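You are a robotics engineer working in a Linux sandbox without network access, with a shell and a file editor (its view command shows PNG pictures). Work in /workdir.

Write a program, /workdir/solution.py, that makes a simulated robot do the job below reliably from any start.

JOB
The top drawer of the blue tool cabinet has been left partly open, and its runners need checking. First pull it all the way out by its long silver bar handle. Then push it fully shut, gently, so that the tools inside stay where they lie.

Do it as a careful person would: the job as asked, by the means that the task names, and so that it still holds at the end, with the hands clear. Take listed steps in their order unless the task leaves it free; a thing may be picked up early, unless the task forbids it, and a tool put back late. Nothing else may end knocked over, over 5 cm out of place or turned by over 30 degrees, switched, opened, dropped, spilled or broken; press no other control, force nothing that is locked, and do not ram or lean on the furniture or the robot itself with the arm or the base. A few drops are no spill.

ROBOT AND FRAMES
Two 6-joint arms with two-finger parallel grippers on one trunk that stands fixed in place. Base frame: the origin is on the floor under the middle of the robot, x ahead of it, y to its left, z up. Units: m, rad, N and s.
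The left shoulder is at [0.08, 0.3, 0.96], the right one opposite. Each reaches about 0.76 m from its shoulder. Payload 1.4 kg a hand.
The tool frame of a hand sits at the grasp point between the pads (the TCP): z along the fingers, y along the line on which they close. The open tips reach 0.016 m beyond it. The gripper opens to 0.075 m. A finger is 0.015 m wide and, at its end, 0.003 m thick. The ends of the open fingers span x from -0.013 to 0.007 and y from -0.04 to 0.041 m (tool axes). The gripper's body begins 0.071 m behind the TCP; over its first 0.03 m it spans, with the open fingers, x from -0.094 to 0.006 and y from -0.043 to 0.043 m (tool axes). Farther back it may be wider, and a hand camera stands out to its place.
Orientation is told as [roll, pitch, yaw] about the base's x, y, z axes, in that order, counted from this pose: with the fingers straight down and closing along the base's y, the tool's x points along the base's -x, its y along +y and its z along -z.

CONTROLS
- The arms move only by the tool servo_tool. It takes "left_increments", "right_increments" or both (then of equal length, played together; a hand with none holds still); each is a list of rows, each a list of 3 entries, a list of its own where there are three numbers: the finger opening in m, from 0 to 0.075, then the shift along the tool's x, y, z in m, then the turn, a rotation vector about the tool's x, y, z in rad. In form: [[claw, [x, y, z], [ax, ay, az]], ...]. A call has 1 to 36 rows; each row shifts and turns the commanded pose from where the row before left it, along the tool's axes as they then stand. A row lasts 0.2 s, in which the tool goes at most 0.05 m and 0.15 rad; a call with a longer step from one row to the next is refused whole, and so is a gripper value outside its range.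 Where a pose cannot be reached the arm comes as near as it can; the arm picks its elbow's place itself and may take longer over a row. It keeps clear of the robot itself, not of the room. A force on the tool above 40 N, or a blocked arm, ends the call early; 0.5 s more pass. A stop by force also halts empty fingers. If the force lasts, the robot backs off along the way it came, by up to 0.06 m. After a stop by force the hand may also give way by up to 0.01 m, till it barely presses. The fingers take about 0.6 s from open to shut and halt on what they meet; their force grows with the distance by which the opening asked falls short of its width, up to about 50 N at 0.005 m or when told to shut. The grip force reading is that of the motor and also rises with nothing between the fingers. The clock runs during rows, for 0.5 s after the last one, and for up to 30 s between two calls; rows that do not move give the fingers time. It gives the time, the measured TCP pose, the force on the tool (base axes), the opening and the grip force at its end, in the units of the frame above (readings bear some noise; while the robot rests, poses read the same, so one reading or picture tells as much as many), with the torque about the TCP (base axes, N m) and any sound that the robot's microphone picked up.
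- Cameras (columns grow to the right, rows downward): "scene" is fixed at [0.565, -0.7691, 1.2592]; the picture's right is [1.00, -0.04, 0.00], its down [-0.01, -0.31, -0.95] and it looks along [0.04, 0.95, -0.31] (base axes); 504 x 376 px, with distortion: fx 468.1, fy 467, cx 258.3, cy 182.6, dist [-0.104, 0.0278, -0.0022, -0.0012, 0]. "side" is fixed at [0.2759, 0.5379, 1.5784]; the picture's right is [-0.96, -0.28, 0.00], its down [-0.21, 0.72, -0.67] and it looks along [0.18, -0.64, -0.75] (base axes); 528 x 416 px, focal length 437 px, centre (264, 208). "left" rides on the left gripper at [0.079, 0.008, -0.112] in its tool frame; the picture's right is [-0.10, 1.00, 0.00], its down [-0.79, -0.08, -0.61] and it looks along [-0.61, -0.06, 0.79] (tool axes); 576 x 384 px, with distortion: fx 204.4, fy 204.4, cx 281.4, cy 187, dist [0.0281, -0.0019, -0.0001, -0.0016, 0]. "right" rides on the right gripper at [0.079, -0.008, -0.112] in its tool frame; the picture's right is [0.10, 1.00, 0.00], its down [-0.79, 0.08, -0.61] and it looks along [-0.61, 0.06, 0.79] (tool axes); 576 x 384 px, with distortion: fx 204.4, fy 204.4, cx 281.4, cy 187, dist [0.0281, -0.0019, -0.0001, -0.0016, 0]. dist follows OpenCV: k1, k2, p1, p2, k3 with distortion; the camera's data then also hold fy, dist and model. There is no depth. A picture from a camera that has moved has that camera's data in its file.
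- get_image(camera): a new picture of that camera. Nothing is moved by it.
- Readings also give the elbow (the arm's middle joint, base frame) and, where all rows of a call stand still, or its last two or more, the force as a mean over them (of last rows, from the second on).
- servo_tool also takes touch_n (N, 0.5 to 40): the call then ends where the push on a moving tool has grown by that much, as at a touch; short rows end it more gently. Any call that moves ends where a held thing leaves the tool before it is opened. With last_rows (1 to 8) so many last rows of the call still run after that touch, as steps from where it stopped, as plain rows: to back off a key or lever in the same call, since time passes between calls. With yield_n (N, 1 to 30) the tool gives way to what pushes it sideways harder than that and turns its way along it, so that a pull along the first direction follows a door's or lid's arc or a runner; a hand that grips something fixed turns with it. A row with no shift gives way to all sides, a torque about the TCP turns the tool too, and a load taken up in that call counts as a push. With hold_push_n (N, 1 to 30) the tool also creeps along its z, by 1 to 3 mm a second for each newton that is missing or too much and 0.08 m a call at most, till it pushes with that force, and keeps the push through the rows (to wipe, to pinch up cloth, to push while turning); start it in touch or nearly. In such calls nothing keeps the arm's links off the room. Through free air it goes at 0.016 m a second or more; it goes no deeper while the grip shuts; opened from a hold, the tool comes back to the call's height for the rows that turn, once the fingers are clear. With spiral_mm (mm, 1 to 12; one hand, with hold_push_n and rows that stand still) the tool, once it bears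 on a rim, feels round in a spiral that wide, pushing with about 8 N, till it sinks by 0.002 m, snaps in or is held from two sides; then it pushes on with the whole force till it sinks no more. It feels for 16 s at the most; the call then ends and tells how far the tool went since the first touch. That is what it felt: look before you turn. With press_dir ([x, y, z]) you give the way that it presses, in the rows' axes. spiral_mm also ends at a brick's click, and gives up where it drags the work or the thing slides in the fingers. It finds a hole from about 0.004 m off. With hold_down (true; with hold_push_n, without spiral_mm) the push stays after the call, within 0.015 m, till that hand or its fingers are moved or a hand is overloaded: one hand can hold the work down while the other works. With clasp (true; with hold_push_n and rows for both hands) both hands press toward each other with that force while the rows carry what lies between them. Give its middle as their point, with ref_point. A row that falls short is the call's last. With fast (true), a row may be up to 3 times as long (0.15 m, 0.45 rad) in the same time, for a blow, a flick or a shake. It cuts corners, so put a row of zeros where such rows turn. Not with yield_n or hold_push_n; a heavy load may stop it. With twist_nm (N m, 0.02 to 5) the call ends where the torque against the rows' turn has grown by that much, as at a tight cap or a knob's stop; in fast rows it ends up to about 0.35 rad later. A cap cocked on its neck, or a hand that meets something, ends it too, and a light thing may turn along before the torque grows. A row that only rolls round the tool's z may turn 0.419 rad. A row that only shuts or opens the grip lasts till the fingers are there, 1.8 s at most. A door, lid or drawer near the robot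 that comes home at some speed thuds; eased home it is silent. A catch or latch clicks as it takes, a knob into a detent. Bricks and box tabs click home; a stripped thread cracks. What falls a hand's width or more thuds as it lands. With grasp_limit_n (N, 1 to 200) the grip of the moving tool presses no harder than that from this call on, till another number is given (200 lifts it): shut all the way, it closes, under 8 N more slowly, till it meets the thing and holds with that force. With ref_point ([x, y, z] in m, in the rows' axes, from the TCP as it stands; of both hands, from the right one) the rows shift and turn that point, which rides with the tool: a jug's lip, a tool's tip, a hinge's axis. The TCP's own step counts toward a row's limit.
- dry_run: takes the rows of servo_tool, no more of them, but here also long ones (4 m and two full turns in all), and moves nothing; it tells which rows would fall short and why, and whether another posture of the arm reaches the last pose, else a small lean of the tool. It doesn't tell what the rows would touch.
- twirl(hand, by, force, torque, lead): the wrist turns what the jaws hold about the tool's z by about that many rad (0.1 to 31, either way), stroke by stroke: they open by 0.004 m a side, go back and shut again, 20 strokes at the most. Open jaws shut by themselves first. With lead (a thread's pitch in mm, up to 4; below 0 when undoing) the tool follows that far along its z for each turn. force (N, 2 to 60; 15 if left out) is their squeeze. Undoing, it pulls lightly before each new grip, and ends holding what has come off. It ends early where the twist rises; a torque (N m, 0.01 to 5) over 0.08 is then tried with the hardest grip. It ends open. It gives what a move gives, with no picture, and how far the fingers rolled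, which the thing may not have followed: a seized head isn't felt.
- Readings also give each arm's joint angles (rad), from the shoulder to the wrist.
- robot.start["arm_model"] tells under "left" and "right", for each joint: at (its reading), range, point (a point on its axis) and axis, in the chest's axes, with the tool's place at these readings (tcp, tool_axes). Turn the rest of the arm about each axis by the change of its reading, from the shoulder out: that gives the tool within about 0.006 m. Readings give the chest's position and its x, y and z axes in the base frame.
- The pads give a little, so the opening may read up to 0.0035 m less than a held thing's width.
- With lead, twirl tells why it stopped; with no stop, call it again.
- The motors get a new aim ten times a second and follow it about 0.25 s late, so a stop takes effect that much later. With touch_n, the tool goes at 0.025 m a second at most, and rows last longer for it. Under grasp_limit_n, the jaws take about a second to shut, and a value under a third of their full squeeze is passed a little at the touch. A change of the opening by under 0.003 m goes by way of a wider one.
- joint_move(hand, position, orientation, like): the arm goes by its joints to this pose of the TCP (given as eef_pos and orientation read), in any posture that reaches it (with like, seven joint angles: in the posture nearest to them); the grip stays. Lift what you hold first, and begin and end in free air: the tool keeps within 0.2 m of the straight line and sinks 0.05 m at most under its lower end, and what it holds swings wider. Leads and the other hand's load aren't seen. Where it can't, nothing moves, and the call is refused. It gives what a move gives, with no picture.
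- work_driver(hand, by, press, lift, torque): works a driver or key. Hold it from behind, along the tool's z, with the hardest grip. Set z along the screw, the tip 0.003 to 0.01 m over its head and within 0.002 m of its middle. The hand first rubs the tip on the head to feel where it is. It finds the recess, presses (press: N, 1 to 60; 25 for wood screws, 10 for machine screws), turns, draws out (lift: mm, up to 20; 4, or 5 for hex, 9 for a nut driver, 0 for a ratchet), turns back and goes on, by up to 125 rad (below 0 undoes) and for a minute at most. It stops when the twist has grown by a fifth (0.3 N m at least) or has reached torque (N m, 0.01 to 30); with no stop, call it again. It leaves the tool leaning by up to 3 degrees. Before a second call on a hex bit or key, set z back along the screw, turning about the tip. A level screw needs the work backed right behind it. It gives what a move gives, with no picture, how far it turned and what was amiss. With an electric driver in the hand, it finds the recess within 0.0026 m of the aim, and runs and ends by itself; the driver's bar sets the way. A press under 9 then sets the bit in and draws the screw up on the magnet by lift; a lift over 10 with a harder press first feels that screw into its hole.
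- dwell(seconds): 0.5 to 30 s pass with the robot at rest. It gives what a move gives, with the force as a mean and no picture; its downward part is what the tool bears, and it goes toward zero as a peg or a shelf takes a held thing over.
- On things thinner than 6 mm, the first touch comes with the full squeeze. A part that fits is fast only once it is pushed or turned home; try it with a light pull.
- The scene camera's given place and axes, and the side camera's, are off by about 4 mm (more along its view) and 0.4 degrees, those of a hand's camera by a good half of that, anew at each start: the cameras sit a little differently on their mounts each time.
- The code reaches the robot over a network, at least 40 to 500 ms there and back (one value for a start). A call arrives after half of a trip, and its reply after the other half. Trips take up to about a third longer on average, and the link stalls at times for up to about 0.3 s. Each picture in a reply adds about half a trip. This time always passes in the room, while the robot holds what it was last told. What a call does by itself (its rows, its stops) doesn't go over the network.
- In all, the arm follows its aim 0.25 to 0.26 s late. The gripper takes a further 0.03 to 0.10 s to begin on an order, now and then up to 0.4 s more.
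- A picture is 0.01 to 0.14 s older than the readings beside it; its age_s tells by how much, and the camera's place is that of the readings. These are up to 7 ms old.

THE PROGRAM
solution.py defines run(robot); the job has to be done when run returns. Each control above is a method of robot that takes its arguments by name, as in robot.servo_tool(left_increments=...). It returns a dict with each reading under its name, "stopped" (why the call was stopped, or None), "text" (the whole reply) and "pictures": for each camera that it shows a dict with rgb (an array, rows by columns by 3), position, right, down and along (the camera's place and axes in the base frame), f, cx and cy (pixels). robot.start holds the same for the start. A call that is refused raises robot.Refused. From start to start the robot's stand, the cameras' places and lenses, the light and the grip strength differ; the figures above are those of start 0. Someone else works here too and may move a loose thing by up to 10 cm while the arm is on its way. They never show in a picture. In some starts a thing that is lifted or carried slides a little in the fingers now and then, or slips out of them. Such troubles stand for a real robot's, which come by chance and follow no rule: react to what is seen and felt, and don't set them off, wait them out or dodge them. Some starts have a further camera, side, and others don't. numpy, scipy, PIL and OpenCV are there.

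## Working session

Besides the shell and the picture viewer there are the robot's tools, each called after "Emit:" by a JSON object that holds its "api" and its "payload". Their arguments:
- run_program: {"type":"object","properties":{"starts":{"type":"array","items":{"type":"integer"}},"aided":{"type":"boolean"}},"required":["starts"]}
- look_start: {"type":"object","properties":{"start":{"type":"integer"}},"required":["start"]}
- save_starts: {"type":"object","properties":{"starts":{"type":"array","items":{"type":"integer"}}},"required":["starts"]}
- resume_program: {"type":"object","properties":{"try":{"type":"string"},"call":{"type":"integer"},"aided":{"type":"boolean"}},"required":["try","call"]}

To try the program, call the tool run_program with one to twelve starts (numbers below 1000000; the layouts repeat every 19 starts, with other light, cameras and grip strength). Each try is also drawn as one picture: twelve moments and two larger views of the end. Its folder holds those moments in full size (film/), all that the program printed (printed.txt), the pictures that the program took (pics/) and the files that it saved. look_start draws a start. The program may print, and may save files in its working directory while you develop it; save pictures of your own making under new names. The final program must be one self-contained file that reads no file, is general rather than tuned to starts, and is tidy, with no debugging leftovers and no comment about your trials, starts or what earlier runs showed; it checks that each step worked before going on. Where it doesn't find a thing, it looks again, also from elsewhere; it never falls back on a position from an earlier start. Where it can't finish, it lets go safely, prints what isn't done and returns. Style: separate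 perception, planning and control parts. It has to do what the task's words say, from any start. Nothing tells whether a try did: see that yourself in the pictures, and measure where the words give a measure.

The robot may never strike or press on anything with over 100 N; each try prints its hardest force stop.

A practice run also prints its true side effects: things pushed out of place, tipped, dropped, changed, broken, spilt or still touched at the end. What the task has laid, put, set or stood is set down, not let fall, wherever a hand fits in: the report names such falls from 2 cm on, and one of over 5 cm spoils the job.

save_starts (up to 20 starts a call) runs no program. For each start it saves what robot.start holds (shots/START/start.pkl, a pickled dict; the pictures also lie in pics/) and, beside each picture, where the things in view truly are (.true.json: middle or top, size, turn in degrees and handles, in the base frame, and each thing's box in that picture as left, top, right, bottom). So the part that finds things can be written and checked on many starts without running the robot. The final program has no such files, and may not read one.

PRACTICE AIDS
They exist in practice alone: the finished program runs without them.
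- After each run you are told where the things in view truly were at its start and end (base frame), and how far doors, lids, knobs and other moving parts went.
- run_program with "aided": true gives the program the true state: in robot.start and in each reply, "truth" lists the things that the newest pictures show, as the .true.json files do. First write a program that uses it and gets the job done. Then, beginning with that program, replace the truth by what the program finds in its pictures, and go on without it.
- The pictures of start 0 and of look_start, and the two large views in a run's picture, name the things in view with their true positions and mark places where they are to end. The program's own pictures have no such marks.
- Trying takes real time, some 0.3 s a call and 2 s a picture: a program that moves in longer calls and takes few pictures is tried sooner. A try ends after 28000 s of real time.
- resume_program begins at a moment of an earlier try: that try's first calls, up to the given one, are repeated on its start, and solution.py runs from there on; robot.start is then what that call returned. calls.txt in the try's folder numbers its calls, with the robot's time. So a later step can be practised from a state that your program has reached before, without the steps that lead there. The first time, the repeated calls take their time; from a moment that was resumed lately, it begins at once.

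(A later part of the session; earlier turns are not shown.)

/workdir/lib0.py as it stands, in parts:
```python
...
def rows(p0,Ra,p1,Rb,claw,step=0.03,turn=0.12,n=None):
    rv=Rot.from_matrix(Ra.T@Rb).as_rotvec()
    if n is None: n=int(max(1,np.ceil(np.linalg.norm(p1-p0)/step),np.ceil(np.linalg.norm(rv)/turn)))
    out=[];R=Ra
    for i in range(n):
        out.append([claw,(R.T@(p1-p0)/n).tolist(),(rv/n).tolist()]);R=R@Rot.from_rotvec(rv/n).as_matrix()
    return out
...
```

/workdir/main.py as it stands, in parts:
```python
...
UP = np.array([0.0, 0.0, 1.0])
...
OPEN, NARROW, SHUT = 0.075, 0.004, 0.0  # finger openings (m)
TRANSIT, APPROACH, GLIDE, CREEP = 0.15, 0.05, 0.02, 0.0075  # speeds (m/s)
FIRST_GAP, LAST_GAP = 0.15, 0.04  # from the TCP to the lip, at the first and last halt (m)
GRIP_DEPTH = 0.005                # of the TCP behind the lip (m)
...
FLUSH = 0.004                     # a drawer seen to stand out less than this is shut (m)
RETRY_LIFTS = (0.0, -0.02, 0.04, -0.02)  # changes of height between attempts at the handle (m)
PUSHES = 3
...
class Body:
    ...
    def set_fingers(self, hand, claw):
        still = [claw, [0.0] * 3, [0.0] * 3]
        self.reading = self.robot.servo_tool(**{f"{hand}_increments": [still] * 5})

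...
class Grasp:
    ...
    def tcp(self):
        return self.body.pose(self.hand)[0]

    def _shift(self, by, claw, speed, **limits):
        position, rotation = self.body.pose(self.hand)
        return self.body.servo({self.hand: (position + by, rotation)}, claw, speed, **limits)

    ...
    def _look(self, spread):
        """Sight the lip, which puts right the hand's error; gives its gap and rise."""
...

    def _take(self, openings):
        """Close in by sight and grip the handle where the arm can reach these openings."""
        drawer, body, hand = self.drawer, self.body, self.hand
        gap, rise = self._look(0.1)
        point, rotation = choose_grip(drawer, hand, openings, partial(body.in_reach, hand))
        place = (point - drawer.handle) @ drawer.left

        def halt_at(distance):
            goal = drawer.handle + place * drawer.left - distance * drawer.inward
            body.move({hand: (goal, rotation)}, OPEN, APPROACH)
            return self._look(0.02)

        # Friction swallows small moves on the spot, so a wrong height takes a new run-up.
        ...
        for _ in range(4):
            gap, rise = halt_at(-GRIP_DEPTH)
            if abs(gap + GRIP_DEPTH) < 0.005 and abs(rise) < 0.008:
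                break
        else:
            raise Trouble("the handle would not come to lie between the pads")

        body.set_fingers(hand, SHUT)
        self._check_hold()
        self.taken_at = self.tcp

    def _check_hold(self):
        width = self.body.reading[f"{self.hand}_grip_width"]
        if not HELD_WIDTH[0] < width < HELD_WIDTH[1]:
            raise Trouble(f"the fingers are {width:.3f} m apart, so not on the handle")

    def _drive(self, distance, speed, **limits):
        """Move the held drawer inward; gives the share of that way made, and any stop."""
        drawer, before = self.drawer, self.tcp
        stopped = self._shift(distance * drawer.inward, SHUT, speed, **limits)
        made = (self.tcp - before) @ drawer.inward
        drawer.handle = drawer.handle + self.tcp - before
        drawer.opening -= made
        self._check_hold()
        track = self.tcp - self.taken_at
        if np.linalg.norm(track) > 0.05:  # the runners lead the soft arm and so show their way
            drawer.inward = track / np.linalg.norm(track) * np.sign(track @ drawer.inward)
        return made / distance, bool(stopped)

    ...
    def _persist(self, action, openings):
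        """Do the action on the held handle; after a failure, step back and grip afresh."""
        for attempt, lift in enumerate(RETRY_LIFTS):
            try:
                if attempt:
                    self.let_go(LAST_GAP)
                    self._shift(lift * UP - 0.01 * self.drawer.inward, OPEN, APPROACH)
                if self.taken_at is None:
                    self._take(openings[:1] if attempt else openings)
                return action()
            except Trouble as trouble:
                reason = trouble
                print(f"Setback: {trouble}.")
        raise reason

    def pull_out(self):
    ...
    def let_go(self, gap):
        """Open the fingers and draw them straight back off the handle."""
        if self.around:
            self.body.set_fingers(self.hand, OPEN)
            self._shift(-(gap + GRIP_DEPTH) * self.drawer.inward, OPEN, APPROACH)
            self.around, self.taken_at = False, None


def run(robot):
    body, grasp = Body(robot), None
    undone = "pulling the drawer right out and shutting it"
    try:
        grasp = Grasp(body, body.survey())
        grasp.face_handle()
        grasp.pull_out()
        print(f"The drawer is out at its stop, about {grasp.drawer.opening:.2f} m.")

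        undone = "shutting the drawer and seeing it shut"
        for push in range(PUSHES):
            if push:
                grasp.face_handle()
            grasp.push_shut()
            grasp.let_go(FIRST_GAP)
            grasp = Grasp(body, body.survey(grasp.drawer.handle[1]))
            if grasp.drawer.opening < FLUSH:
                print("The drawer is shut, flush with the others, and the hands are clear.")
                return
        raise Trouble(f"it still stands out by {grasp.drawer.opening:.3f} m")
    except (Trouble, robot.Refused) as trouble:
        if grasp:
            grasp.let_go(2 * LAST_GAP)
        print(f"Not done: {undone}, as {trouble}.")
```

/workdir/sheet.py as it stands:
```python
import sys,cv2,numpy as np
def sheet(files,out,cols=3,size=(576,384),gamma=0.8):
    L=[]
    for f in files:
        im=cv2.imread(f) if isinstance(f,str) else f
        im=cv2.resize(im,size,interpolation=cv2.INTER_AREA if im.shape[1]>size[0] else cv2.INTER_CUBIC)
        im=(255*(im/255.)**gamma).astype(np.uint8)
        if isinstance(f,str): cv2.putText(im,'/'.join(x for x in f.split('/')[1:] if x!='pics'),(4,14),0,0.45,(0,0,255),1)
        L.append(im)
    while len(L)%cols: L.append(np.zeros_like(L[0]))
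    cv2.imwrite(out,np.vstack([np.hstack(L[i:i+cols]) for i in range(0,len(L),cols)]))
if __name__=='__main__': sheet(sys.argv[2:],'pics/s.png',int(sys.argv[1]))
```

View /workdir/runs/009_start6/film.png

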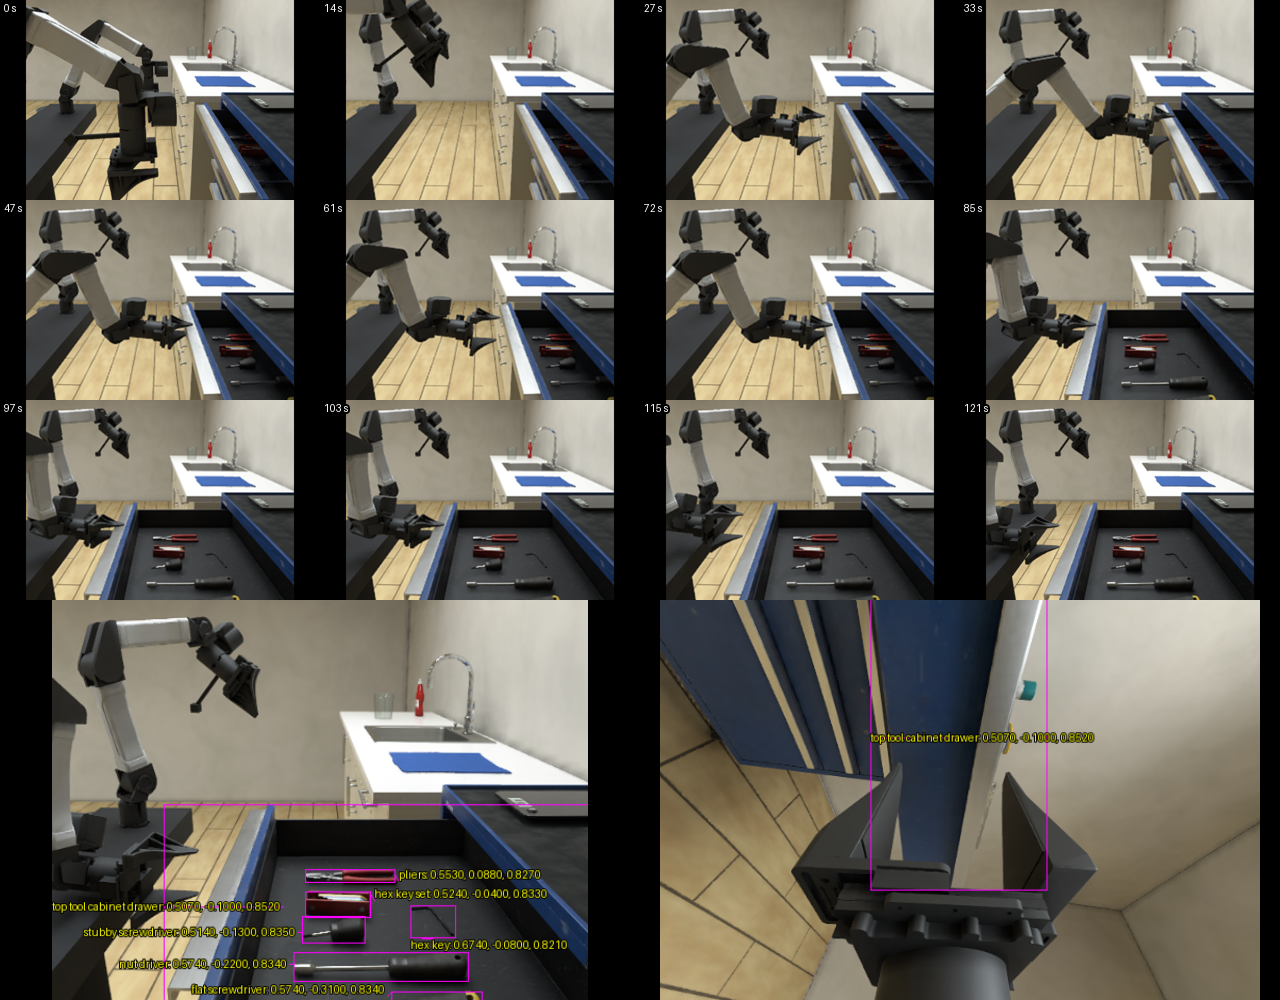

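```bash
cd /workdir && python3 - <<'EOF'
import re,glob
for d in sorted(glob.glob('runs/00[6-9]_*')):
    T=open(d+'/out.txt').read().split('\n');rows=[]
    for l in T:
        m=re.search(r"^\s*([\d.]+) (\S+) (\w) n=\d+ d=\S+ (\[.*?\]) F (\[.*?\]) w (\S+) q \[(.*?)\] (\[.*?\]) (.*)",l)
        if m: rows.append((m[2],eval(m[4]),eval(m[5]),float(m[6]),[float(x) for x in m[7].split()],eval(m[8]),m[9]))
    o=d
    for i,r in enumerate(rows):
        if 'let_go/set_f' in r[0] and rows[i-1][3]>0.01:
            a,b,c=rows[i-1:i+2]
            o+=f' | x {a[1][0]:.3f} drop {1e3*(b[1][2]-a[1][2]):.0f} then {1e3*(c[1][2]-a[1][2]):.0f} dx {1e3*(b[1][0]-a[1][0]):.0f} drawer {a[5]} {b[5]} {c[5]}'
    print(o)
EOF
grep -n "" runs/009_start32/out.txt | sed -n 44,82p | cut -c1-250
```

```text
runs/006_start1 | x 0.778 drop 1 then -14 dx 0 drawer [-0.0] [-0.0] [0.0001]
runs/006_start3 | x 0.715 drop 0 then -13 dx 1 drawer [-0.0] [-0.0] [0.0001]
runs/007_start17 | x 0.731 drop -2 then -14 dx -0 drawer [0.0164] [0.0164] [0.0166] | x 0.748 drop -2 then -15 dx 1 drawer [0.0005] [0.0005] [0.0006]
runs/007_start4 | x 0.774 drop -0 then -11 dx 0 drawer [0.0104] [0.0104] [0.0104] | x 0.782 drop -3 then -16 dx 0 drawer [0.0001] [0.0001] [0.0002]
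runs/007_start6
runs/008_start20 | x 0.778 drop 5 then -13 dx 1 drawer [-0.0] [-0.0] [0.0001]
runs/008_start21 | x 0.721 drop 0 then -11 dx -0 drawer [0.0007] [0.0005] [0.0005]
runs/008_start22 | x 0.717 drop 4 then -12 dx 2 drawer [-0.0] [-0.0] [0.0]
runs/008_start23 | x 0.790 drop 3 then -12 dx 1 drawer [-0.0] [-0.0] [0.0001]
runs/008_start24 | x 0.728 drop -3 then -15 dx 1 drawer [-0.0] [-0.0] [0.0001]
runs/008_start25 | x 0.734 drop 4 then -7 dx 2 drawer [-0.0] [-0.0] [-0.0]
runs/008_start26 | x 0.779 drop 1 then -8 dx 0 drawer [-0.0] [-0.0] [0.0001]
runs/008_start27 | x 0.745 drop 4 then -6 dx 2 drawer [-0.0] [-0.0] [-0.0]
runs/008_start28 | x 0.720 drop 3 then -10 dx 2 drawer [-0.0] [-0.0] [-0.0]
runs/008_start29 | x 0.777 drop -1 then -8 dx -0 drawer [-0.0] [-0.0] [-0.0]
runs/008_start30 | x 0.713 drop 4 then -8 dx 0 drawer [-0.0] [-0.0] [-0.0]
runs/008_start31 | x 0.730 drop 7 then -4 dx 3 drawer [-0.0] [-0.0] [-0.0]
runs/009_start32 | x 0.791 drop -22 then -34 dx -3 drawer [0.0003] [0.0002] [0.001]
runs/009_start33 | x 0.721 drop -3 then -19 dx 1 drawer [0.0077] [0.0076] [0.0079] | x 0.733 drop 1 then -13 dx -0 drawer [-0.0] [0.0] [0.0001]
runs/009_start6
44:  66.5 _persist/_push/_feel/_drive r n=2 d=0.0030 [0.3831, -0.045, 0.9198] F [11.9, 4.2, 0.0] w 0.0238 q [ 2.72 -1.25  1.76] [0.375] []
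45:  67.6 _persist/_push/_feel/_drive r n=2 d=0.0030 [0.3834, -0.0451, 0.9196] F [7.3, 5.3, -0.6] w 0.0243 q [ 2.72 -1.25  1.76] [0.375] []
46:  72.4 _persist/_push/_feel/_drive r n=2 d=0.0030 [0.3494, -0.0457, 0.9287] F [0.0, -0.1, -1.0] w 0.0001 q [ 2.8  -1.2   1.79] [0.375] []
47:  74.5 push_shut/_persist/let_go/set_fingers r n=5 d=0.0000 [0.3492, -0.046, 0.9285] F [0.5, -0.1, -2.0] w 0.075 q [ 2.8  -1.19  1.8 ] [0.375] []
48:  76.2 push_shut/_persist/let_go r n=5 d=0.0450 [0.3043, -0.0461, 0.9288] F [4.1, 1.3, -5.9] w 0.075 q [ 2.88 -1.09  1.9 ] [0.375] []
49:  77.5 push_shut/_persist r n=3 d=0.0224 [0.2941, -0.0458, 0.9098] F [1.1, 0.5, 4.3] w 0.075 q [ 2.89 -1.19  1.94] [0.375] []
50:    measure_lip [0.1177 0.0057]
51:   dry ['right hand would fall short: row 9 (row 9: the arm is stretched; short by 0.019 m and 0.0 rad; no clear postur']
52:   dry ['right hand would fall short: row 10 (row 10: the arm is stretched; short by 0.009 m and 0.0 rad; no clear post']
53:   dry ['every row is in reach']
54:    choose_grip (array([ 0.4127, -0.1   ,  0.9155]), array([[-0.0168,  0.1392,  0.9901],       [ 0.9999,  0.0023,  0.0166],       [ 0.    ,  0.9903, -0.1392]]))
55:  80.7 push_shut/_persist/_take/halt_at r n=9 d=0.0823 [0.3537, -0.1007, 0.9139] F [-1.4, 2.4, -0.3] w 0.075 q [ 2.96 -1.52  1.74] [0.375] []
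56:    measure_lip [0.0541 0.0009]
57:  82.0 push_shut/_persist/_take/halt_at r n=2 d=0.0141 [0.3593, -0.1029, 0.9157] F [-2.4, -0.5, 0.2] w 0.075 q [ 2.95 -1.52  1.73] [0.375] ['right hand out of reach, approached as far as the arm can: row 2 (row 2: joint 4 at its end (1 is at the s
58:    measure_lip [ 0.0502 -0.0013]
59:  83.4 push_shut/_persist/_take/halt_at r n=2 d=0.0105 [0.3699, -0.0996, 0.9195] F [-1.8, 0.0, 2.2] w 0.075 q [ 2.92 -1.53  1.72] [0.375] []
60:    measure_lip [ 0.039  -0.0055]
61:  85.4 push_shut/_persist/_take/halt_at r n=5 d=0.0444 [0.4141, -0.0998, 0.9134] F [-2.3, -0.9, 3.6] w 0.075 q [ 2.79 -1.51  1.67] [0.375] []
62:    measure_lip [-0.007   0.0007]
63:  87.7 push_shut/_persist/_take/set_fingers r n=5 d=0.0000 [0.4154, -0.0993, 0.9178] F [-3.0, 1.3, -0.2] w 0.0291 q [ 2.79 -1.53  1.67] [0.375] []
64:  88.8 _persist/_push/_feel/_drive r n=2 d=0.0030 [0.4158, -0.0992, 0.9177] F [-6.4, -0.1, -0.1] w 0.0291 q [ 2.78 -1.52  1.66] [0.3748] []
65:  89.8 _persist/_push/_feel/_drive r n=2 d=0.0030 [0.4173, -0.0993, 0.9179] F [-8.9, -1.2, 3.5] w 0.0291 q [ 2.78 -1.52  1.66] [0.3733] []
66:  90.9 _persist/_push/_feel/_drive r n=2 d=0.0030 [0.4203, -0.0992, 0.9177] F [-8.8, -1.0, 1.1] w 0.0287 q [ 2.77 -1.52  1.66] [0.3704] []
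67:  91.9 _persist/_push/_feel/_drive r n=2 d=0.0030 [0.4231, -0.0993, 0.9178] F [-7.5, 0.3, 1.8] w 0.0287 q [ 2.76 -1.51  1.65] [0.3676] []
68:  93.0 _persist/_push/_feel/_drive r n=2 d=0.0030 [0.4264, -0.0995, 0.9178] F [-7.1, 0.1, 0.1] w 0.0287 q [ 2.75 -1.5   1.65] [0.3643] []
69:  96.8 _persist/_push/_glide/_drive r n=15 d=0.0600 [0.4878, -0.0996, 0.9179] F [-8.8, -3.2, 4.4] w 0.0289 q [ 2.54 -1.39  1.62] [0.3031] []
70: 100.5 _persist/_push/_glide/_drive r n=15 d=0.0600 [0.5475, -0.0997, 0.9184] F [-8.7, -3.7, 0.8] w 0.0286 q [ 2.31 -1.27  1.6 ] [0.2432] []
71: 104.1 _persist/_push/_glide/_drive r n=15 d=0.0600 [0.6098, -0.0995, 0.9188] F [-7.7, -3.5, 1.4] w 0.0282 q [ 2.04 -1.13  1.59] [0.1811] []
72: 107.8 _persist/_push/_glide/_drive r n=15 d=0.0600 [0.6715, -0.0997, 0.9192] F [-10.6, -3.6, 1.2] w 0.0278 q [ 1.73 -0.98  1.58] [0.1193] []
73: 111.4 _persist/_push/_glide/_drive r n=15 d=0.0600 [0.7317, -0.0998, 0.9195] F [-11.2, -2.2, 1.2] w 0.0277 q [ 1.37 -0.8   1.57] [0.059] []
74: 113.8 _persist/_push/_glide/_drive r n=9 d=0.0359 [0.7692, -0.0999, 0.92] F [-11.0, -3.8, 1.6] w 0.0276 q [ 1.08 -0.65  1.57] [0.0214] []
75: 114.7 _persist/_push/_feel/_drive r n=1 d=0.0012 [0.7706, -0.1004, 0.9199] F [-14.9, -4.9, 2.1] w 0.0276 q [ 1.06 -0.65  1.57] [0.0201] []
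76: 115.5 _persist/_push/_feel/_drive r n=1 d=0.0012 [0.7714, -0.0995, 0.9205] F [-10.6, -3.2, 1.1] w 0.0276 q [ 1.05 -0.65  1.57] [0.0192] []
77: 116.4 _persist/_push/_feel/_drive r n=1 d=0.0012 [0.7729, -0.0998, 0.9202] F [-11.7, -2.8, 0.8] w 0.0276 q [ 1.04 -0.64  1.57] [0.0177] []
78: 117.2 _persist/_push/_feel/_drive r n=1 d=0.0012 [0.7739, -0.0999, 0.9205] F [-10.7, -2.8, 0.4] w 0.0276 q [ 1.03 -0.63  1.57] [0.0166] []
79: 118.1 _persist/_push/_feel/_drive r n=1 d=0.0012 [0.7752, -0.1, 0.9204] F [-10.6, -3.2, 1.2] w 0.0276 q [ 1.02 -0.63  1.57] [0.0155] []
80: 118.9 _persist/_push/_feel/_drive r n=1 d=0.0012 [0.7765, -0.1, 0.9203] F [-12.4, -3.9, 1.8] w 0.0276 q [ 1.01 -0.62  1.57] [0.0142] []
81: 119.8 _persist/_push/_feel/_drive r n=1 d=0.0012 [0.7777, -0.1, 0.9205] F [-10.3, -1.8, 1.2] w 0.0276 q [ 0.99 -0.62  1.57] [0.0129] []
82: 120.7 _persist/_push/_feel/_drive r n=1 d=0.0012 [0.7787, -0.0996, 0.9205] F [-9.2, -2.7, 1.2] w 0.0276 q [ 0.98 -0.61  1.57] [0.0115] []
```

```bash
cd /workdir && python3 sheet.py 3 runs/009_start6/pics/087_right.png runs/009_start6/pics/089_right.png runs/009_start6/pics/091_right.png
```

```text
(no output)
```

View /workdir/pics/s.png

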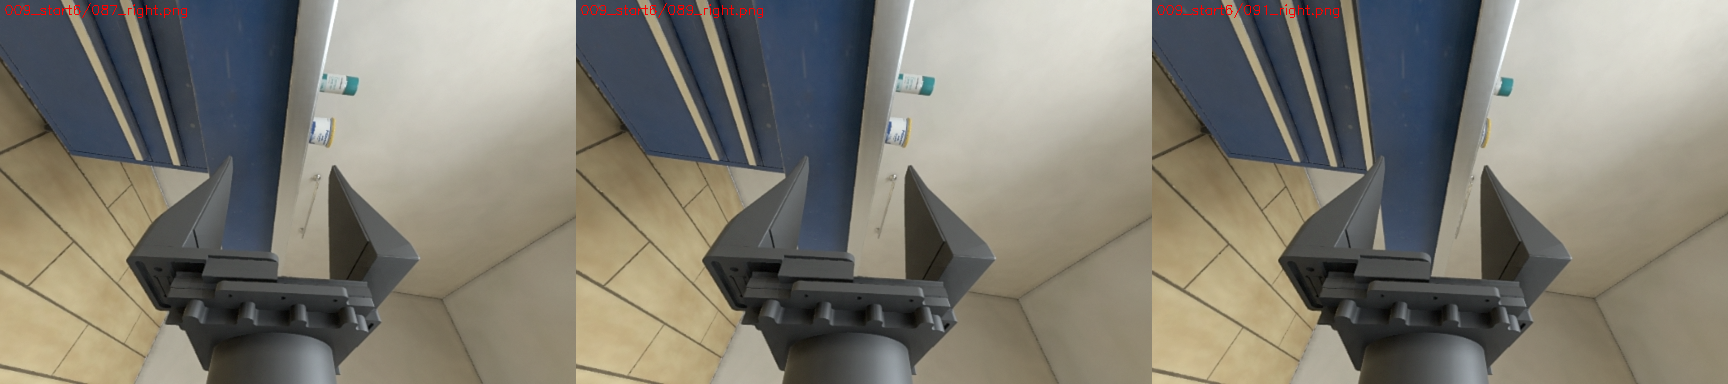

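```bash
cd /workdir && python3 - <<'EOF'
s=open('main.py').read()
def rep(old,new):
    global s
    assert s.count(old)==1,old
    s=s.replace(old,new)
rep("RETRY_LIFTS = (0.0, -0.02, 0.04, -0.02)  #","RETRY_LIFTS = (0.0, 0.01, 0.02, -0.05)  #")
rep('''        made = (self.tcp - before) @ drawer.inward
        drawer.handle = drawer.handle + self.tcp - before
        drawer.opening -= made
        self._check_hold()
''','''        self._check_hold()
        made = (self.tcp - before) @ drawer.inward
        drawer.handle = drawer.handle + self.tcp - before
        drawer.opening -= made
''')
rep('''        """Open the fingers and draw them straight back off the handle."""
        if self.around:
            self.body.set_fingers(self.hand, OPEN)
            self._shift(-(gap + GRIP_DEPTH) * self.drawer.inward, OPEN, APPROACH)
''','''        """Open the fingers, make up for the hand's sag, and draw it straight back to that gap."""
        if self.around:
            self.body.set_fingers(self.hand, OPEN)
            ahead, inward = self.drawer.handle - self.tcp, self.drawer.inward
            self._shift(ahead[2] * UP, OPEN, APPROACH)
            self._shift(min(0.0, ahead @ inward - gap) * inward, OPEN, APPROACH)
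''')
open('main.py','w').write(s)
EOF
cat main.py devwrap.py faults.py > solution.py; python3 -c "import solution"; awk 'length>100' main.py
```

```text
(no output)
```

Emit:
{"api": "run_program", "payload": {"starts": [6,32,30,34], "aided": true}}

```text
start 6: the program ran to its end; ended at 58 s after 37 calls; force stops 0; side effects: none; picture: runs/010_start6/film.png
truly, at the start (base frame, m): top tool cabinet drawer middle [0.802, -0.1, 0.852], slid to 0.08 (shut 0.0, open 0.375)
truly, at the end (base frame, m): top tool cabinet drawer middle [0.732, -0.1, 0.852], slid to 0.1498 (shut 0.0, open 0.375); hex key set middle [0.749, -0.04, 0.833], turned 175.0 degrees; stubby screwdriver middle [0.739, -0.13, 0.835], turned -175.0 degrees; pliers middle [0.778, 0.088, 0.827], turned -178.0 degrees; nut driver middle [0.799, -0.22, 0.834], turned 178.0 degrees; kitchen scale tare button middle [0.862, 0.015, 0.979], slid to -0.0 (shut 0.0, open 0.002); hex key middle [0.899, -0.08, 0.821], turned 100.0 degrees; second tool cabinet drawer middle [0.882, -0.1, 0.726], slid to 0.0 (shut 0.0, open 0.375); flat screwdriver middle [0.799, -0.31, 0.834], turned -178.0 degrees; kitchen scale middle [0.948, 0.07, 0.969], turned -90.0 degrees
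truly, parts that move: top tool cabinet drawer slides from 0 (shut) to 375 (open) mm: 80 at the start, 79.9 to 149.8 on the way, 149.8 at the end; kitchen scale tare button slides from 0 (shut) to 2 (open) mm: -0 at the start, -0 to -0 on the way, -0 at the end; second tool cabinet drawer slides from 0 (shut) to 375 (open) mm: 0 at the start, 0 to 0 on the way, 0 at the end; third tool cabinet drawer slides from 0 (shut) to 375 (open) mm: 0 at the start, 0 to 0 on the way, 0 at the end
Setback: no blue cabinet is in view.
Setback: no blue cabinet is in view.
Setback: the fingers are 0.000 m apart, so not on the handle.
Setback: the handle does not show ahead of the fingers.
Not done: pulling the drawer right out and shutting it, as the handle does not show ahead of the fingers.

start 32: the program ran to its end; ended at 46 s after 39 calls; force stops 0; side effects: none; picture: runs/010_start32/film.png
truly, at the start (base frame, m): top tool cabinet drawer middle [0.852, -0.05, 0.852], slid to 0.08 (shut 0.0, open 0.375)
truly, at the end (base frame, m): top tool cabinet drawer middle [0.785, -0.05, 0.852], slid to 0.147 (shut 0.0, open 0.375); stubby screwdriver middle [0.792, -0.08, 0.835], turned -175.0 degrees; hex key set middle [0.802, 0.01, 0.833], turned 175.0 degrees; nut driver middle [0.852, -0.17, 0.834], turned 178.0 degrees; pliers middle [0.831, 0.138, 0.827], turned -178.0 degrees; flat screwdriver middle [0.852, -0.26, 0.834], turned -178.0 degrees; kitchen scale tare button middle [0.912, 0.065, 0.979], slid to -0.0 (shut 0.0, open 0.002); second tool cabinet drawer middle [0.932, -0.05, 0.726], slid to 0.0 (shut 0.0, open 0.375); third tool cabinet drawer middle [0.932, -0.05, 0.599], slid to 0.0 (shut 0.0, open 0.375)
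truly, parts that move: top tool cabinet drawer slides from 0 (shut) to 375 (open) mm: 80 at the start, 79.6 to 150.1 on the way, 147 at the end; kitchen scale tare button slides from 0 (shut) to 2 (open) mm: -0 at the start, -0 to -0 on the way, -0 at the end; second tool cabinet drawer slides from 0 (shut) to 375 (open) mm: 0 at the start, 0 to 0 on the way, 0 at the end; third tool cabinet drawer slides from 0 (shut) to 375 (open) mm: 0 at the start, 0 to 0 on the way, 0 at the end
Setback: no blue cabinet is in view.
Setback: no blue cabinet is in view.
Setback: the fingers are 0.000 m apart, so not on the handle.
Setback: the handle does not show ahead of the fingers.
Not done: pulling the drawer right out and shutting it, as the handle does not show ahead of the fingers.

start 30: the program ran to its end; ended at 51 s after 39 calls; force stops 0; side effects: none; picture: runs/010_start30/film.png
truly, at the start (base frame, m): top tool cabinet drawer middle [0.802, -0.05, 0.852], slid to 0.08 (shut 0.0, open 0.375)
truly, at the end (base frame, m): top tool cabinet drawer middle [0.734, -0.05, 0.852], slid to 0.1475 (shut 0.0, open 0.375); stubby screwdriver middle [0.742, -0.08, 0.835], turned -175.0 degrees; hex key set middle [0.752, 0.01, 0.833], turned 175.0 degrees; nut driver middle [0.802, -0.17, 0.834], turned 178.0 degrees; flat screwdriver middle [0.802, -0.26, 0.834], turned -178.0 degrees; pliers middle [0.78, 0.138, 0.827], turned -178.0 degrees; kitchen scale tare button middle [0.862, 0.065, 0.979], slid to -0.0 (shut 0.0, open 0.002); second tool cabinet drawer middle [0.882, -0.05, 0.726], slid to 0.0 (shut 0.0, open 0.375)
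truly, parts that move: top tool cabinet drawer slides from 0 (shut) to 375 (open) mm: 80 at the start, 80 to 147.5 on the way, 147.5 at the end; kitchen scale tare button slides from 0 (shut) to 2 (open) mm: -0 at the start, -0 to -0 on the way, -0 at the end; second tool cabinet drawer slides from 0 (shut) to 375 (open) mm: 0 at the start, 0 to 0 on the way, 0 at the end; third tool cabinet drawer slides from 0 (shut) to 375 (open) mm: 0 at the start, 0 to 0 on the way, 0 at the end
Setback: no blue cabinet is in view.
Setback: no blue cabinet is in view.
Setback: the fingers are 0.000 m apart, so not on the handle.
Setback: the handle does not show ahead of the fingers.
Not done: pulling the drawer right out and shutting it, as the handle does not show ahead of the fingers.

start 34: the program ran to its end; ended at 65 s after 37 calls; force stops 0; side effects: none; picture: runs/010_start34/film.png
truly, at the start (base frame, m): top tool cabinet drawer middle [0.852, -0.05, 0.852], slid to 0.08 (shut 0.0, open 0.375)
truly, at the end (base frame, m): top tool cabinet drawer middle [0.784, -0.05, 0.852], slid to 0.1476 (shut 0.0, open 0.375); stubby screwdriver middle [0.791, -0.08, 0.835], turned -175.0 degrees; hex key set middle [0.801, 0.01, 0.833], turned 175.0 degrees; nut driver middle [0.851, -0.17, 0.834], turned 178.0 degrees; pliers middle [0.83, 0.138, 0.827], turned -178.0 degrees; flat screwdriver middle [0.851, -0.26, 0.834], turned -178.0 degrees; kitchen scale tare button middle [0.912, 0.065, 0.979], slid to -0.0 (shut 0.0, open 0.002); second tool cabinet drawer middle [0.932, -0.05, 0.726], slid to 0.0 (shut 0.0, open 0.375); third tool cabinet drawer middle [0.932, -0.05, 0.599], slid to 0.0 (shut 0.0, open 0.375)
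truly, parts that move: top tool cabinet drawer slides from 0 (shut) to 375 (open) mm: 80 at the start, 79.7 to 147.6 on the way, 147.6 at the end; kitchen scale tare button slides from 0 (shut) to 2 (open) mm: -0 at the start, -0 to -0 on the way, -0 at the end; second tool cabinet drawer slides from 0 (shut) to 375 (open) mm: 0 at the start, 0 to 0 on the way, 0 at the end; third tool cabinet drawer slides from 0 (shut) to 375 (open) mm: 0 at the start, 0 to 0 on the way, 0 at the end
Setback: no blue cabinet is in view.
Setback: no blue cabinet is in view.
Setback: the fingers are 0.000 m apart, so not on the handle.
Setback: the handle does not show ahead of the fingers.
Not done: pulling the drawer right out and shutting it, as the handle does not show ahead of the fingers.
```

```bash
cd /workdir && for s in 6 30; do tail -22 runs/010_start$s/out.txt | cut -c1-200; echo; done; python3 sheet.py 3 $(for s in 6 32 30 34; do ls runs/010_start$s/pics/*right.png | tail -1; done) $(ls runs/009_start6/pics/044_right.png runs/009_start6/pics/048_right.png)
```

```text
    measure_lip [ 0.1533 -0.0224]
   dry ['every row is in reach']
    choose_grip (array([ 0.6599, -0.04  ,  0.9082]), array([[-0.0132,  0.1392,  0.9902],       [ 0.9999,  0.0018,  0.013 ],       [ 0.    ,  0.9903, -0.1392]]))
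  25.8 pull_out/_persist/_take/halt_at r n=7 d=0.0641 [0.5628, -0.0421, 0.9144] F [-4.5, -2.7, 2.4] w 0.075 q [ 2.11 -1.09  1.66] [0.08] []
    measure_lip [ 0.0986 -0.0056]
  28.7 pull_out/_persist/_take/halt_at r n=6 d=0.0589 [0.6208, -0.0401, 0.9099] F [-3.9, -0.8, 2.2] w 0.075 q [ 1.85 -0.96  1.65] [0.08] []
    measure_lip [ 0.0394 -0.001 ]
  31.4 pull_out/_persist/_take/halt_at r n=5 d=0.0444 [0.6654, -0.0396, 0.909] F [-8.2, -1.9, 3.1] w 0.075 q [ 1.62 -0.84  1.63] [0.08] []
    measure_lip [-0.0053 -0.0004]
  34.6 pull_out/_persist/_take/set_fingers r n=5 d=0.0000 [0.6659, -0.0391, 0.9095] F [-4.9, -3.1, 1.4] w 0.0259 q [ 1.62 -0.84  1.66] [0.0799] []
  35.9 _persist/_pull/_feel/_drive r n=2 d=0.0030 [0.6651, -0.0385, 0.9099] F [3.0, 1.1, -0.5] w 0.0259 q [ 1.62 -0.85  1.66] [0.0799] []
  37.3 _persist/_pull/_feel/_drive r n=2 d=0.0030 [0.6636, -0.0372, 0.9098] F [2.7, 0.3, 0.4] w 0.0258 q [ 1.63 -0.86  1.66] [0.0808] []
  38.7 _persist/_pull/_feel/_drive r n=2 d=0.0030 [0.6619, -0.0377, 0.91] F [8.7, 5.5, 0.0] w 0.0254 q [ 1.64 -0.88  1.66] [0.0828] []
  40.0 _persist/_pull/_feel/_drive r n=2 d=0.0030 [0.659, -0.0375, 0.91] F [7.7, 3.4, 0.9] w 0.0255 q [ 1.66 -0.91  1.65] [0.0853] []
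  41.4 _persist/_pull/_feel/_drive r n=2 d=0.0030 [0.6567, -0.0376, 0.9098] F [8.2, 3.2, 0.3] w 0.0253 q [ 1.67 -0.92  1.65] [0.0878] []
  45.3 _persist/_pull/_glide/_drive r n=15 d=0.0600 [0.5956, -0.0379, 0.9094] F [7.8, 4.4, -1.9] w 0.0252 q [ 1.96 -1.08  1.66] [0.1497] []
  50.4 _persist/_pull/_glide/_drive r n=15 d=0.0600 [0.5633, -0.0429, 0.906] F [2.4, 2.1, -2.8] w 0.0 q [ 2.1  -1.05  1.65] [0.1498] []
  52.8 pull_out/_persist/let_go/set_fingers r n=5 d=0.0000 [0.5632, -0.0428, 0.9061] F [2.7, 1.0, -3.3] w 0.0747 q [ 2.11 -1.05  1.65] [0.1498] []
  54.0 pull_out/_persist/let_go r n=1 d=0.0024 [0.5632, -0.0421, 0.9111] F [2.1, 1.1, -6.2] w 0.0747 q [ 2.11 -1.05  1.65] [0.1498] []
  55.4 pull_out/_persist/let_go r n=2 d=0.0119 [0.5512, -0.042, 0.9087] F [3.6, 1.6, -3.8] w 0.0747 q [ 2.15 -1.06  1.65] [0.1498] []
  57.5 pull_out/_persist r n=6 d=0.0510 [0.5429, -0.0409, 0.8703] F [-0.1, -1.3, 3.6] w 0.0747 q [ 2.17 -1.23  1.65] [0.1498] []
    measure_lip TROUBLE the handle does not show ahead of the fingers

   dry ['right hand would fall short: row 9 (row 9: joint 6 at its end (1 is at the shoulder); short by 0.011 m and 0.0']
   dry ['every row is in reach']
    choose_grip (array([ 0.6237, -0.1   ,  0.9276]), array([[ 0.0281,  0.1391,  0.9899],       [ 0.9996, -0.0039, -0.0279],       [ 0.    ,  0.9903, -0.1392]]))
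  22.3 pull_out/_persist/_take/halt_at r n=9 d=0.0860 [0.5253, -0.099, 0.9288] F [-1.2, 0.2, 1.4] w 0.075 q [ 2.38 -1.15  1.66] [0.08] []
    measure_lip [ 0.1043 -0.0016]
  25.0 pull_out/_persist/_take/halt_at r n=7 d=0.0600 [0.5848, -0.0969, 0.9339] F [-4.1, -2.0, 1.5] w 0.075 q [ 2.14 -1.07  1.64] [0.08] []
    measure_lip [ 0.0428 -0.0062]
  27.4 pull_out/_persist/_take/halt_at r n=5 d=0.0483 [0.6329, -0.0998, 0.9266] F [-7.9, -1.6, 3.0] w 0.075 q [ 1.92 -0.96  1.62] [0.08] []
    measure_lip [-0.001   0.0007]
  30.2 pull_out/_persist/_take/set_fingers r n=5 d=0.0000 [0.6332, -0.0997, 0.9269] F [-3.5, -1.6, 0.7] w 0.0255 q [ 1.92 -0.96  1.62] [0.08] []
  31.4 _persist/_pull/_feel/_drive r n=2 d=0.0030 [0.6327, -0.0988, 0.9273] F [0.5, 0.5, 0.1] w 0.0255 q [ 1.92 -0.96  1.62] [0.08] []
  32.5 _persist/_pull/_feel/_drive r n=2 d=0.0030 [0.6322, -0.0984, 0.9275] F [8.0, 2.5, 0.1] w 0.0255 q [ 1.92 -0.96  1.62] [0.0801] []
  33.6 _persist/_pull/_feel/_drive r n=2 d=0.0030 [0.6298, -0.0981, 0.9272] F [10.1, 4.8, -0.5] w 0.0254 q [ 1.94 -0.98  1.61] [0.0823] []
  34.8 _persist/_pull/_feel/_drive r n=2 d=0.0030 [0.6267, -0.0981, 0.9273] F [8.5, 3.6, -0.3] w 0.0254 q [ 1.95 -1.    1.61] [0.0853] []
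  36.0 _persist/_pull/_feel/_drive r n=2 d=0.0030 [0.6238, -0.0975, 0.9273] F [8.2, 3.5, 0.1] w 0.0254 q [ 1.96 -1.    1.61] [0.088] []
  39.7 _persist/_pull/_glide/_drive r n=15 d=0.0600 [0.5641, -0.0964, 0.9271] F [8.2, 1.8, -0.1] w 0.0254 q [ 2.23 -1.13  1.62] [0.1474] []
  44.9 _persist/_pull/_glide/_drive r n=15 d=0.0600 [0.531, -0.0967, 0.9255] F [3.0, 0.7, -2.2] w 0.0 q [ 2.35 -1.13  1.64] [0.1475] []
  47.0 pull_out/_persist/let_go/set_fingers r n=5 d=0.0000 [0.5311, -0.097, 0.9268] F [2.1, 1.5, -2.4] w 0.075 q [ 2.35 -1.14  1.64] [0.1475] []
  48.0 pull_out/_persist/let_go r n=1 d=0.0007 [0.531, -0.097, 0.9268] F [2.7, -0.6, -2.3] w 0.075 q [ 2.35 -1.14  1.64] [0.1475] []
  49.0 pull_out/_persist/let_go r n=1 d=0.0091 [0.5228, -0.097, 0.9258] F [5.1, 2.0, -5.2] w 0.075 q [ 2.39 -1.14  1.64] [0.1475] []
  51.0 pull_out/_persist r n=6 d=0.0510 [0.5121, -0.0953, 0.8851] F [1.1, 0.1, 2.4] w 0.075 q [ 2.41 -1.36  1.64] [0.1475] []
    measure_lip TROUBLE the handle does not show ahead of the fingers
```

View /workdir/pics/s.png

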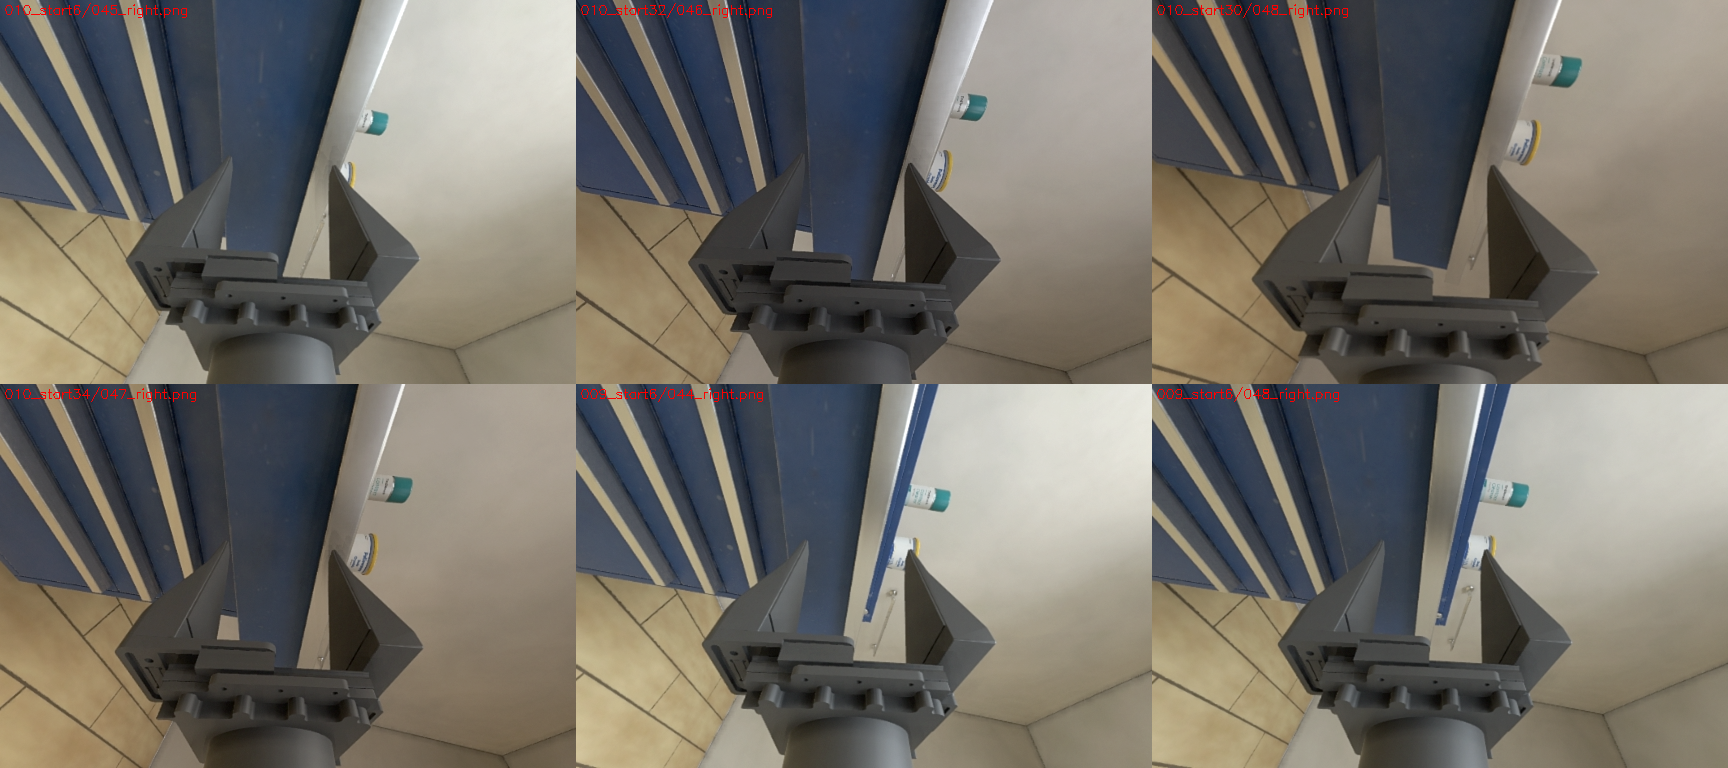

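```bash
cd /workdir && python3 - <<'EOF'
s=open('main.py').read()
def rep(old,new):
    global s
    assert s.count(old)==1,old
    s=s.replace(old,new)
rep('''RETRY_LIFTS = (0.0, 0.01, 0.02, -0.05)  # changes of height between attempts at the handle (m)
PUSHES = 3
''','''LOOK_AGAIN = (0.02, 0.04, -0.02)  # heights over the handle from which to look again (m)
ATTEMPTS = 4                      # at each stage of the job
''')
rep("for push in range(PUSHES):","for push in range(ATTEMPTS):")
rep('''    def _take(self, openings):
        """Close in by sight and grip the handle where the arm can reach these openings."""
        drawer, body, hand = self.drawer, self.body, self.hand
        gap, rise = self._look(0.1)
''','''    def _find(self):
        """Sight the lip from where the hand is, or else from higher or lower."""
        for height in LOOK_AGAIN:
            try:
                return self._look(0.1)
            except Trouble:
                self._shift((self.drawer.handle[2] + height - self.tcp[2]) * UP, OPEN, APPROACH)
        return self._look(0.1)

    def _take(self, openings):
        """Close in by sight and grip the handle where the arm can reach these openings."""
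        drawer, body, hand = self.drawer, self.body, self.hand
        gap, rise = self._find()
''')
rep('''        for attempt, lift in enumerate(RETRY_LIFTS):
            try:
                if attempt:
                    self.let_go(LAST_GAP)
                    self._shift(lift * UP - 0.01 * self.drawer.inward, OPEN, APPROACH)
                if self.taken_at is None:
                    self._take(openings[:1] if attempt else openings)
                return action()
            except Trouble as trouble:
                reason = trouble
                print(f"Setback: {trouble}.")
        raise reason
''','''        for attempt in range(ATTEMPTS):
            try:
                if self.taken_at is None:
                    self._take(openings[:1] if attempt else openings)
                return action()
            except Trouble as trouble:
                reason = trouble
                print(f"Setback: {trouble}.")
                self.let_go(LAST_GAP)
        raise reason
''')
rep("self._shift(min(0.0, ahead @ inward - gap) * inward, OPEN, APPROACH)","self._shift(-max(0.01, gap - ahead @ inward) * inward, OPEN, APPROACH)")
open('main.py','w').write(s)
EOF
cat main.py devwrap.py faults.py > solution.py; python3 -c "import solution"; awk 'length>100' main.py
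```

```text
(no output)
```

Emit:
{"api": "run_program", "payload": {"starts": [6,32,30,34], "aided": true}}

```text
start 6: the program ran to its end; ended at 225 s after 134 calls; force stops 0; side effects: none; picture: runs/011_start6/film.png
truly, at the start (base frame, m): top tool cabinet drawer middle [0.802, -0.1, 0.852], slid to 0.08 (shut 0.0, open 0.375)
truly, at the end (base frame, m): top tool cabinet drawer middle [0.882, -0.1, 0.852], slid to 0.0002 (shut 0.0, open 0.375)
truly, parts that move: top tool cabinet drawer slides from 0 (shut) to 375 (open) mm: 80 at the start, -0 to 375 on the way, 0.2 at the end; kitchen scale tare button slides from 0 (shut) to 2 (open) mm: -0 at the start, -0 to -0 on the way, -0 at the end; second tool cabinet drawer slides from 0 (shut) to 375 (open) mm: 0 at the start, 0 to 0 on the way, 0 at the end; third tool cabinet drawer slides from 0 (shut) to 375 (open) mm: 0 at the start, 0 to 0 on the way, 0 at the end
Setback: the fingers are 0.000 m apart, so not on the handle.
The drawer is out at its stop, about 0.37 m.
Setback: the fingers are 0.000 m apart, so not on the handle.
The drawer is shut, flush with the others, and the hands are clear.

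start 32: the program ran to its end; ended at 135 s after 98 calls; force stops 0; side effects: none; picture: runs/011_start32/film.png
truly, at the start (base frame, m): top tool cabinet drawer middle [0.852, -0.05, 0.852], slid to 0.08 (shut 0.0, open 0.375)
truly, at the end (base frame, m): top tool cabinet drawer middle [0.93, -0.05, 0.852], slid to 0.0016 (shut 0.0, open 0.375)
truly, parts that move: top tool cabinet drawer slides from 0 (shut) to 375 (open) mm: 80 at the start, 1.6 to 375 on the way, 1.6 at the end; kitchen scale tare button slides from 0 (shut) to 2 (open) mm: -0 at the start, -0 to -0 on the way, -0 at the end; second tool cabinet drawer slides from 0 (shut) to 375 (open) mm: 0 at the start, 0 to 0 on the way, 0 at the end; third tool cabinet drawer slides from 0 (shut) to 375 (open) mm: 0 at the start, 0 to 0 on the way, 0 at the end
The drawer is out at its stop, about 0.41 m.
Setback: the fingers are 0.000 m apart, so not on the handle.
The drawer is shut, flush with the others, and the hands are clear.

start 30: the program ran to its end; ended at 212 s after 145 calls; force stops 0; side effects: none; picture: runs/011_start30/film.png
truly, at the start (base frame, m): top tool cabinet drawer middle [0.802, -0.05, 0.852], slid to 0.08 (shut 0.0, open 0.375)
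truly, at the end (base frame, m): top tool cabinet drawer middle [0.882, -0.05, 0.852], slid to 0.0 (shut 0.0, open 0.375)
truly, parts that move: top tool cabinet drawer slides from 0 (shut) to 375 (open) mm: 80 at the start, -0 to 375 on the way, 0 at the end; kitchen scale tare button slides from 0 (shut) to 2 (open) mm: -0 at the start, -0 to -0 on the way, -0 at the end; second tool cabinet drawer slides from 0 (shut) to 375 (open) mm: 0 at the start, 0 to 0 on the way, 0 at the end; third tool cabinet drawer slides from 0 (shut) to 375 (open) mm: 0 at the start, 0 to 0 on the way, 0 at the end
Setback: the fingers are 0.000 m apart, so not on the handle.
The drawer is out at its stop, about 0.36 m.
Setback: the fingers are 0.000 m apart, so not on the handle.
The drawer is shut, flush with the others, and the hands are clear.

start 34: the program ran to its end; ended at 261 s after 152 calls; force stops 0; side effects: none; picture: runs/011_start34/film.png
truly, at the start (base frame, m): top tool cabinet drawer middle [0.852, -0.05, 0.852], slid to 0.08 (shut 0.0, open 0.375)
truly, at the end (base frame, m): top tool cabinet drawer middle [0.929, -0.05, 0.852], slid to 0.003 (shut 0.0, open 0.375)
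truly, parts that move: top tool cabinet drawer slides from 0 (shut) to 375 (open) mm: 80 at the start, 2.7 to 375 on the way, 3 at the end; kitchen scale tare button slides from 0 (shut) to 2 (open) mm: -0 at the start, -0 to -0 on the way, -0 at the end; second tool cabinet drawer slides from 0 (shut) to 375 (open) mm: 0 at the start, 0 to 0 on the way, 0 at the end; third tool cabinet drawer slides from 0 (shut) to 375 (open) mm: 0 at the start, 0 to 0 on the way, 0 at the end
Setback: the fingers are 0.000 m apart, so not on the handle.
Setback: the fingers would not line up with the handle.
Setback: the fingers would not line up with the handle.
The drawer is out at its stop, about 0.38 m.
Setback: the fingers are 0.000 m apart, so not on the handle.
The drawer is shut, flush with the others, and the hands are clear.
```

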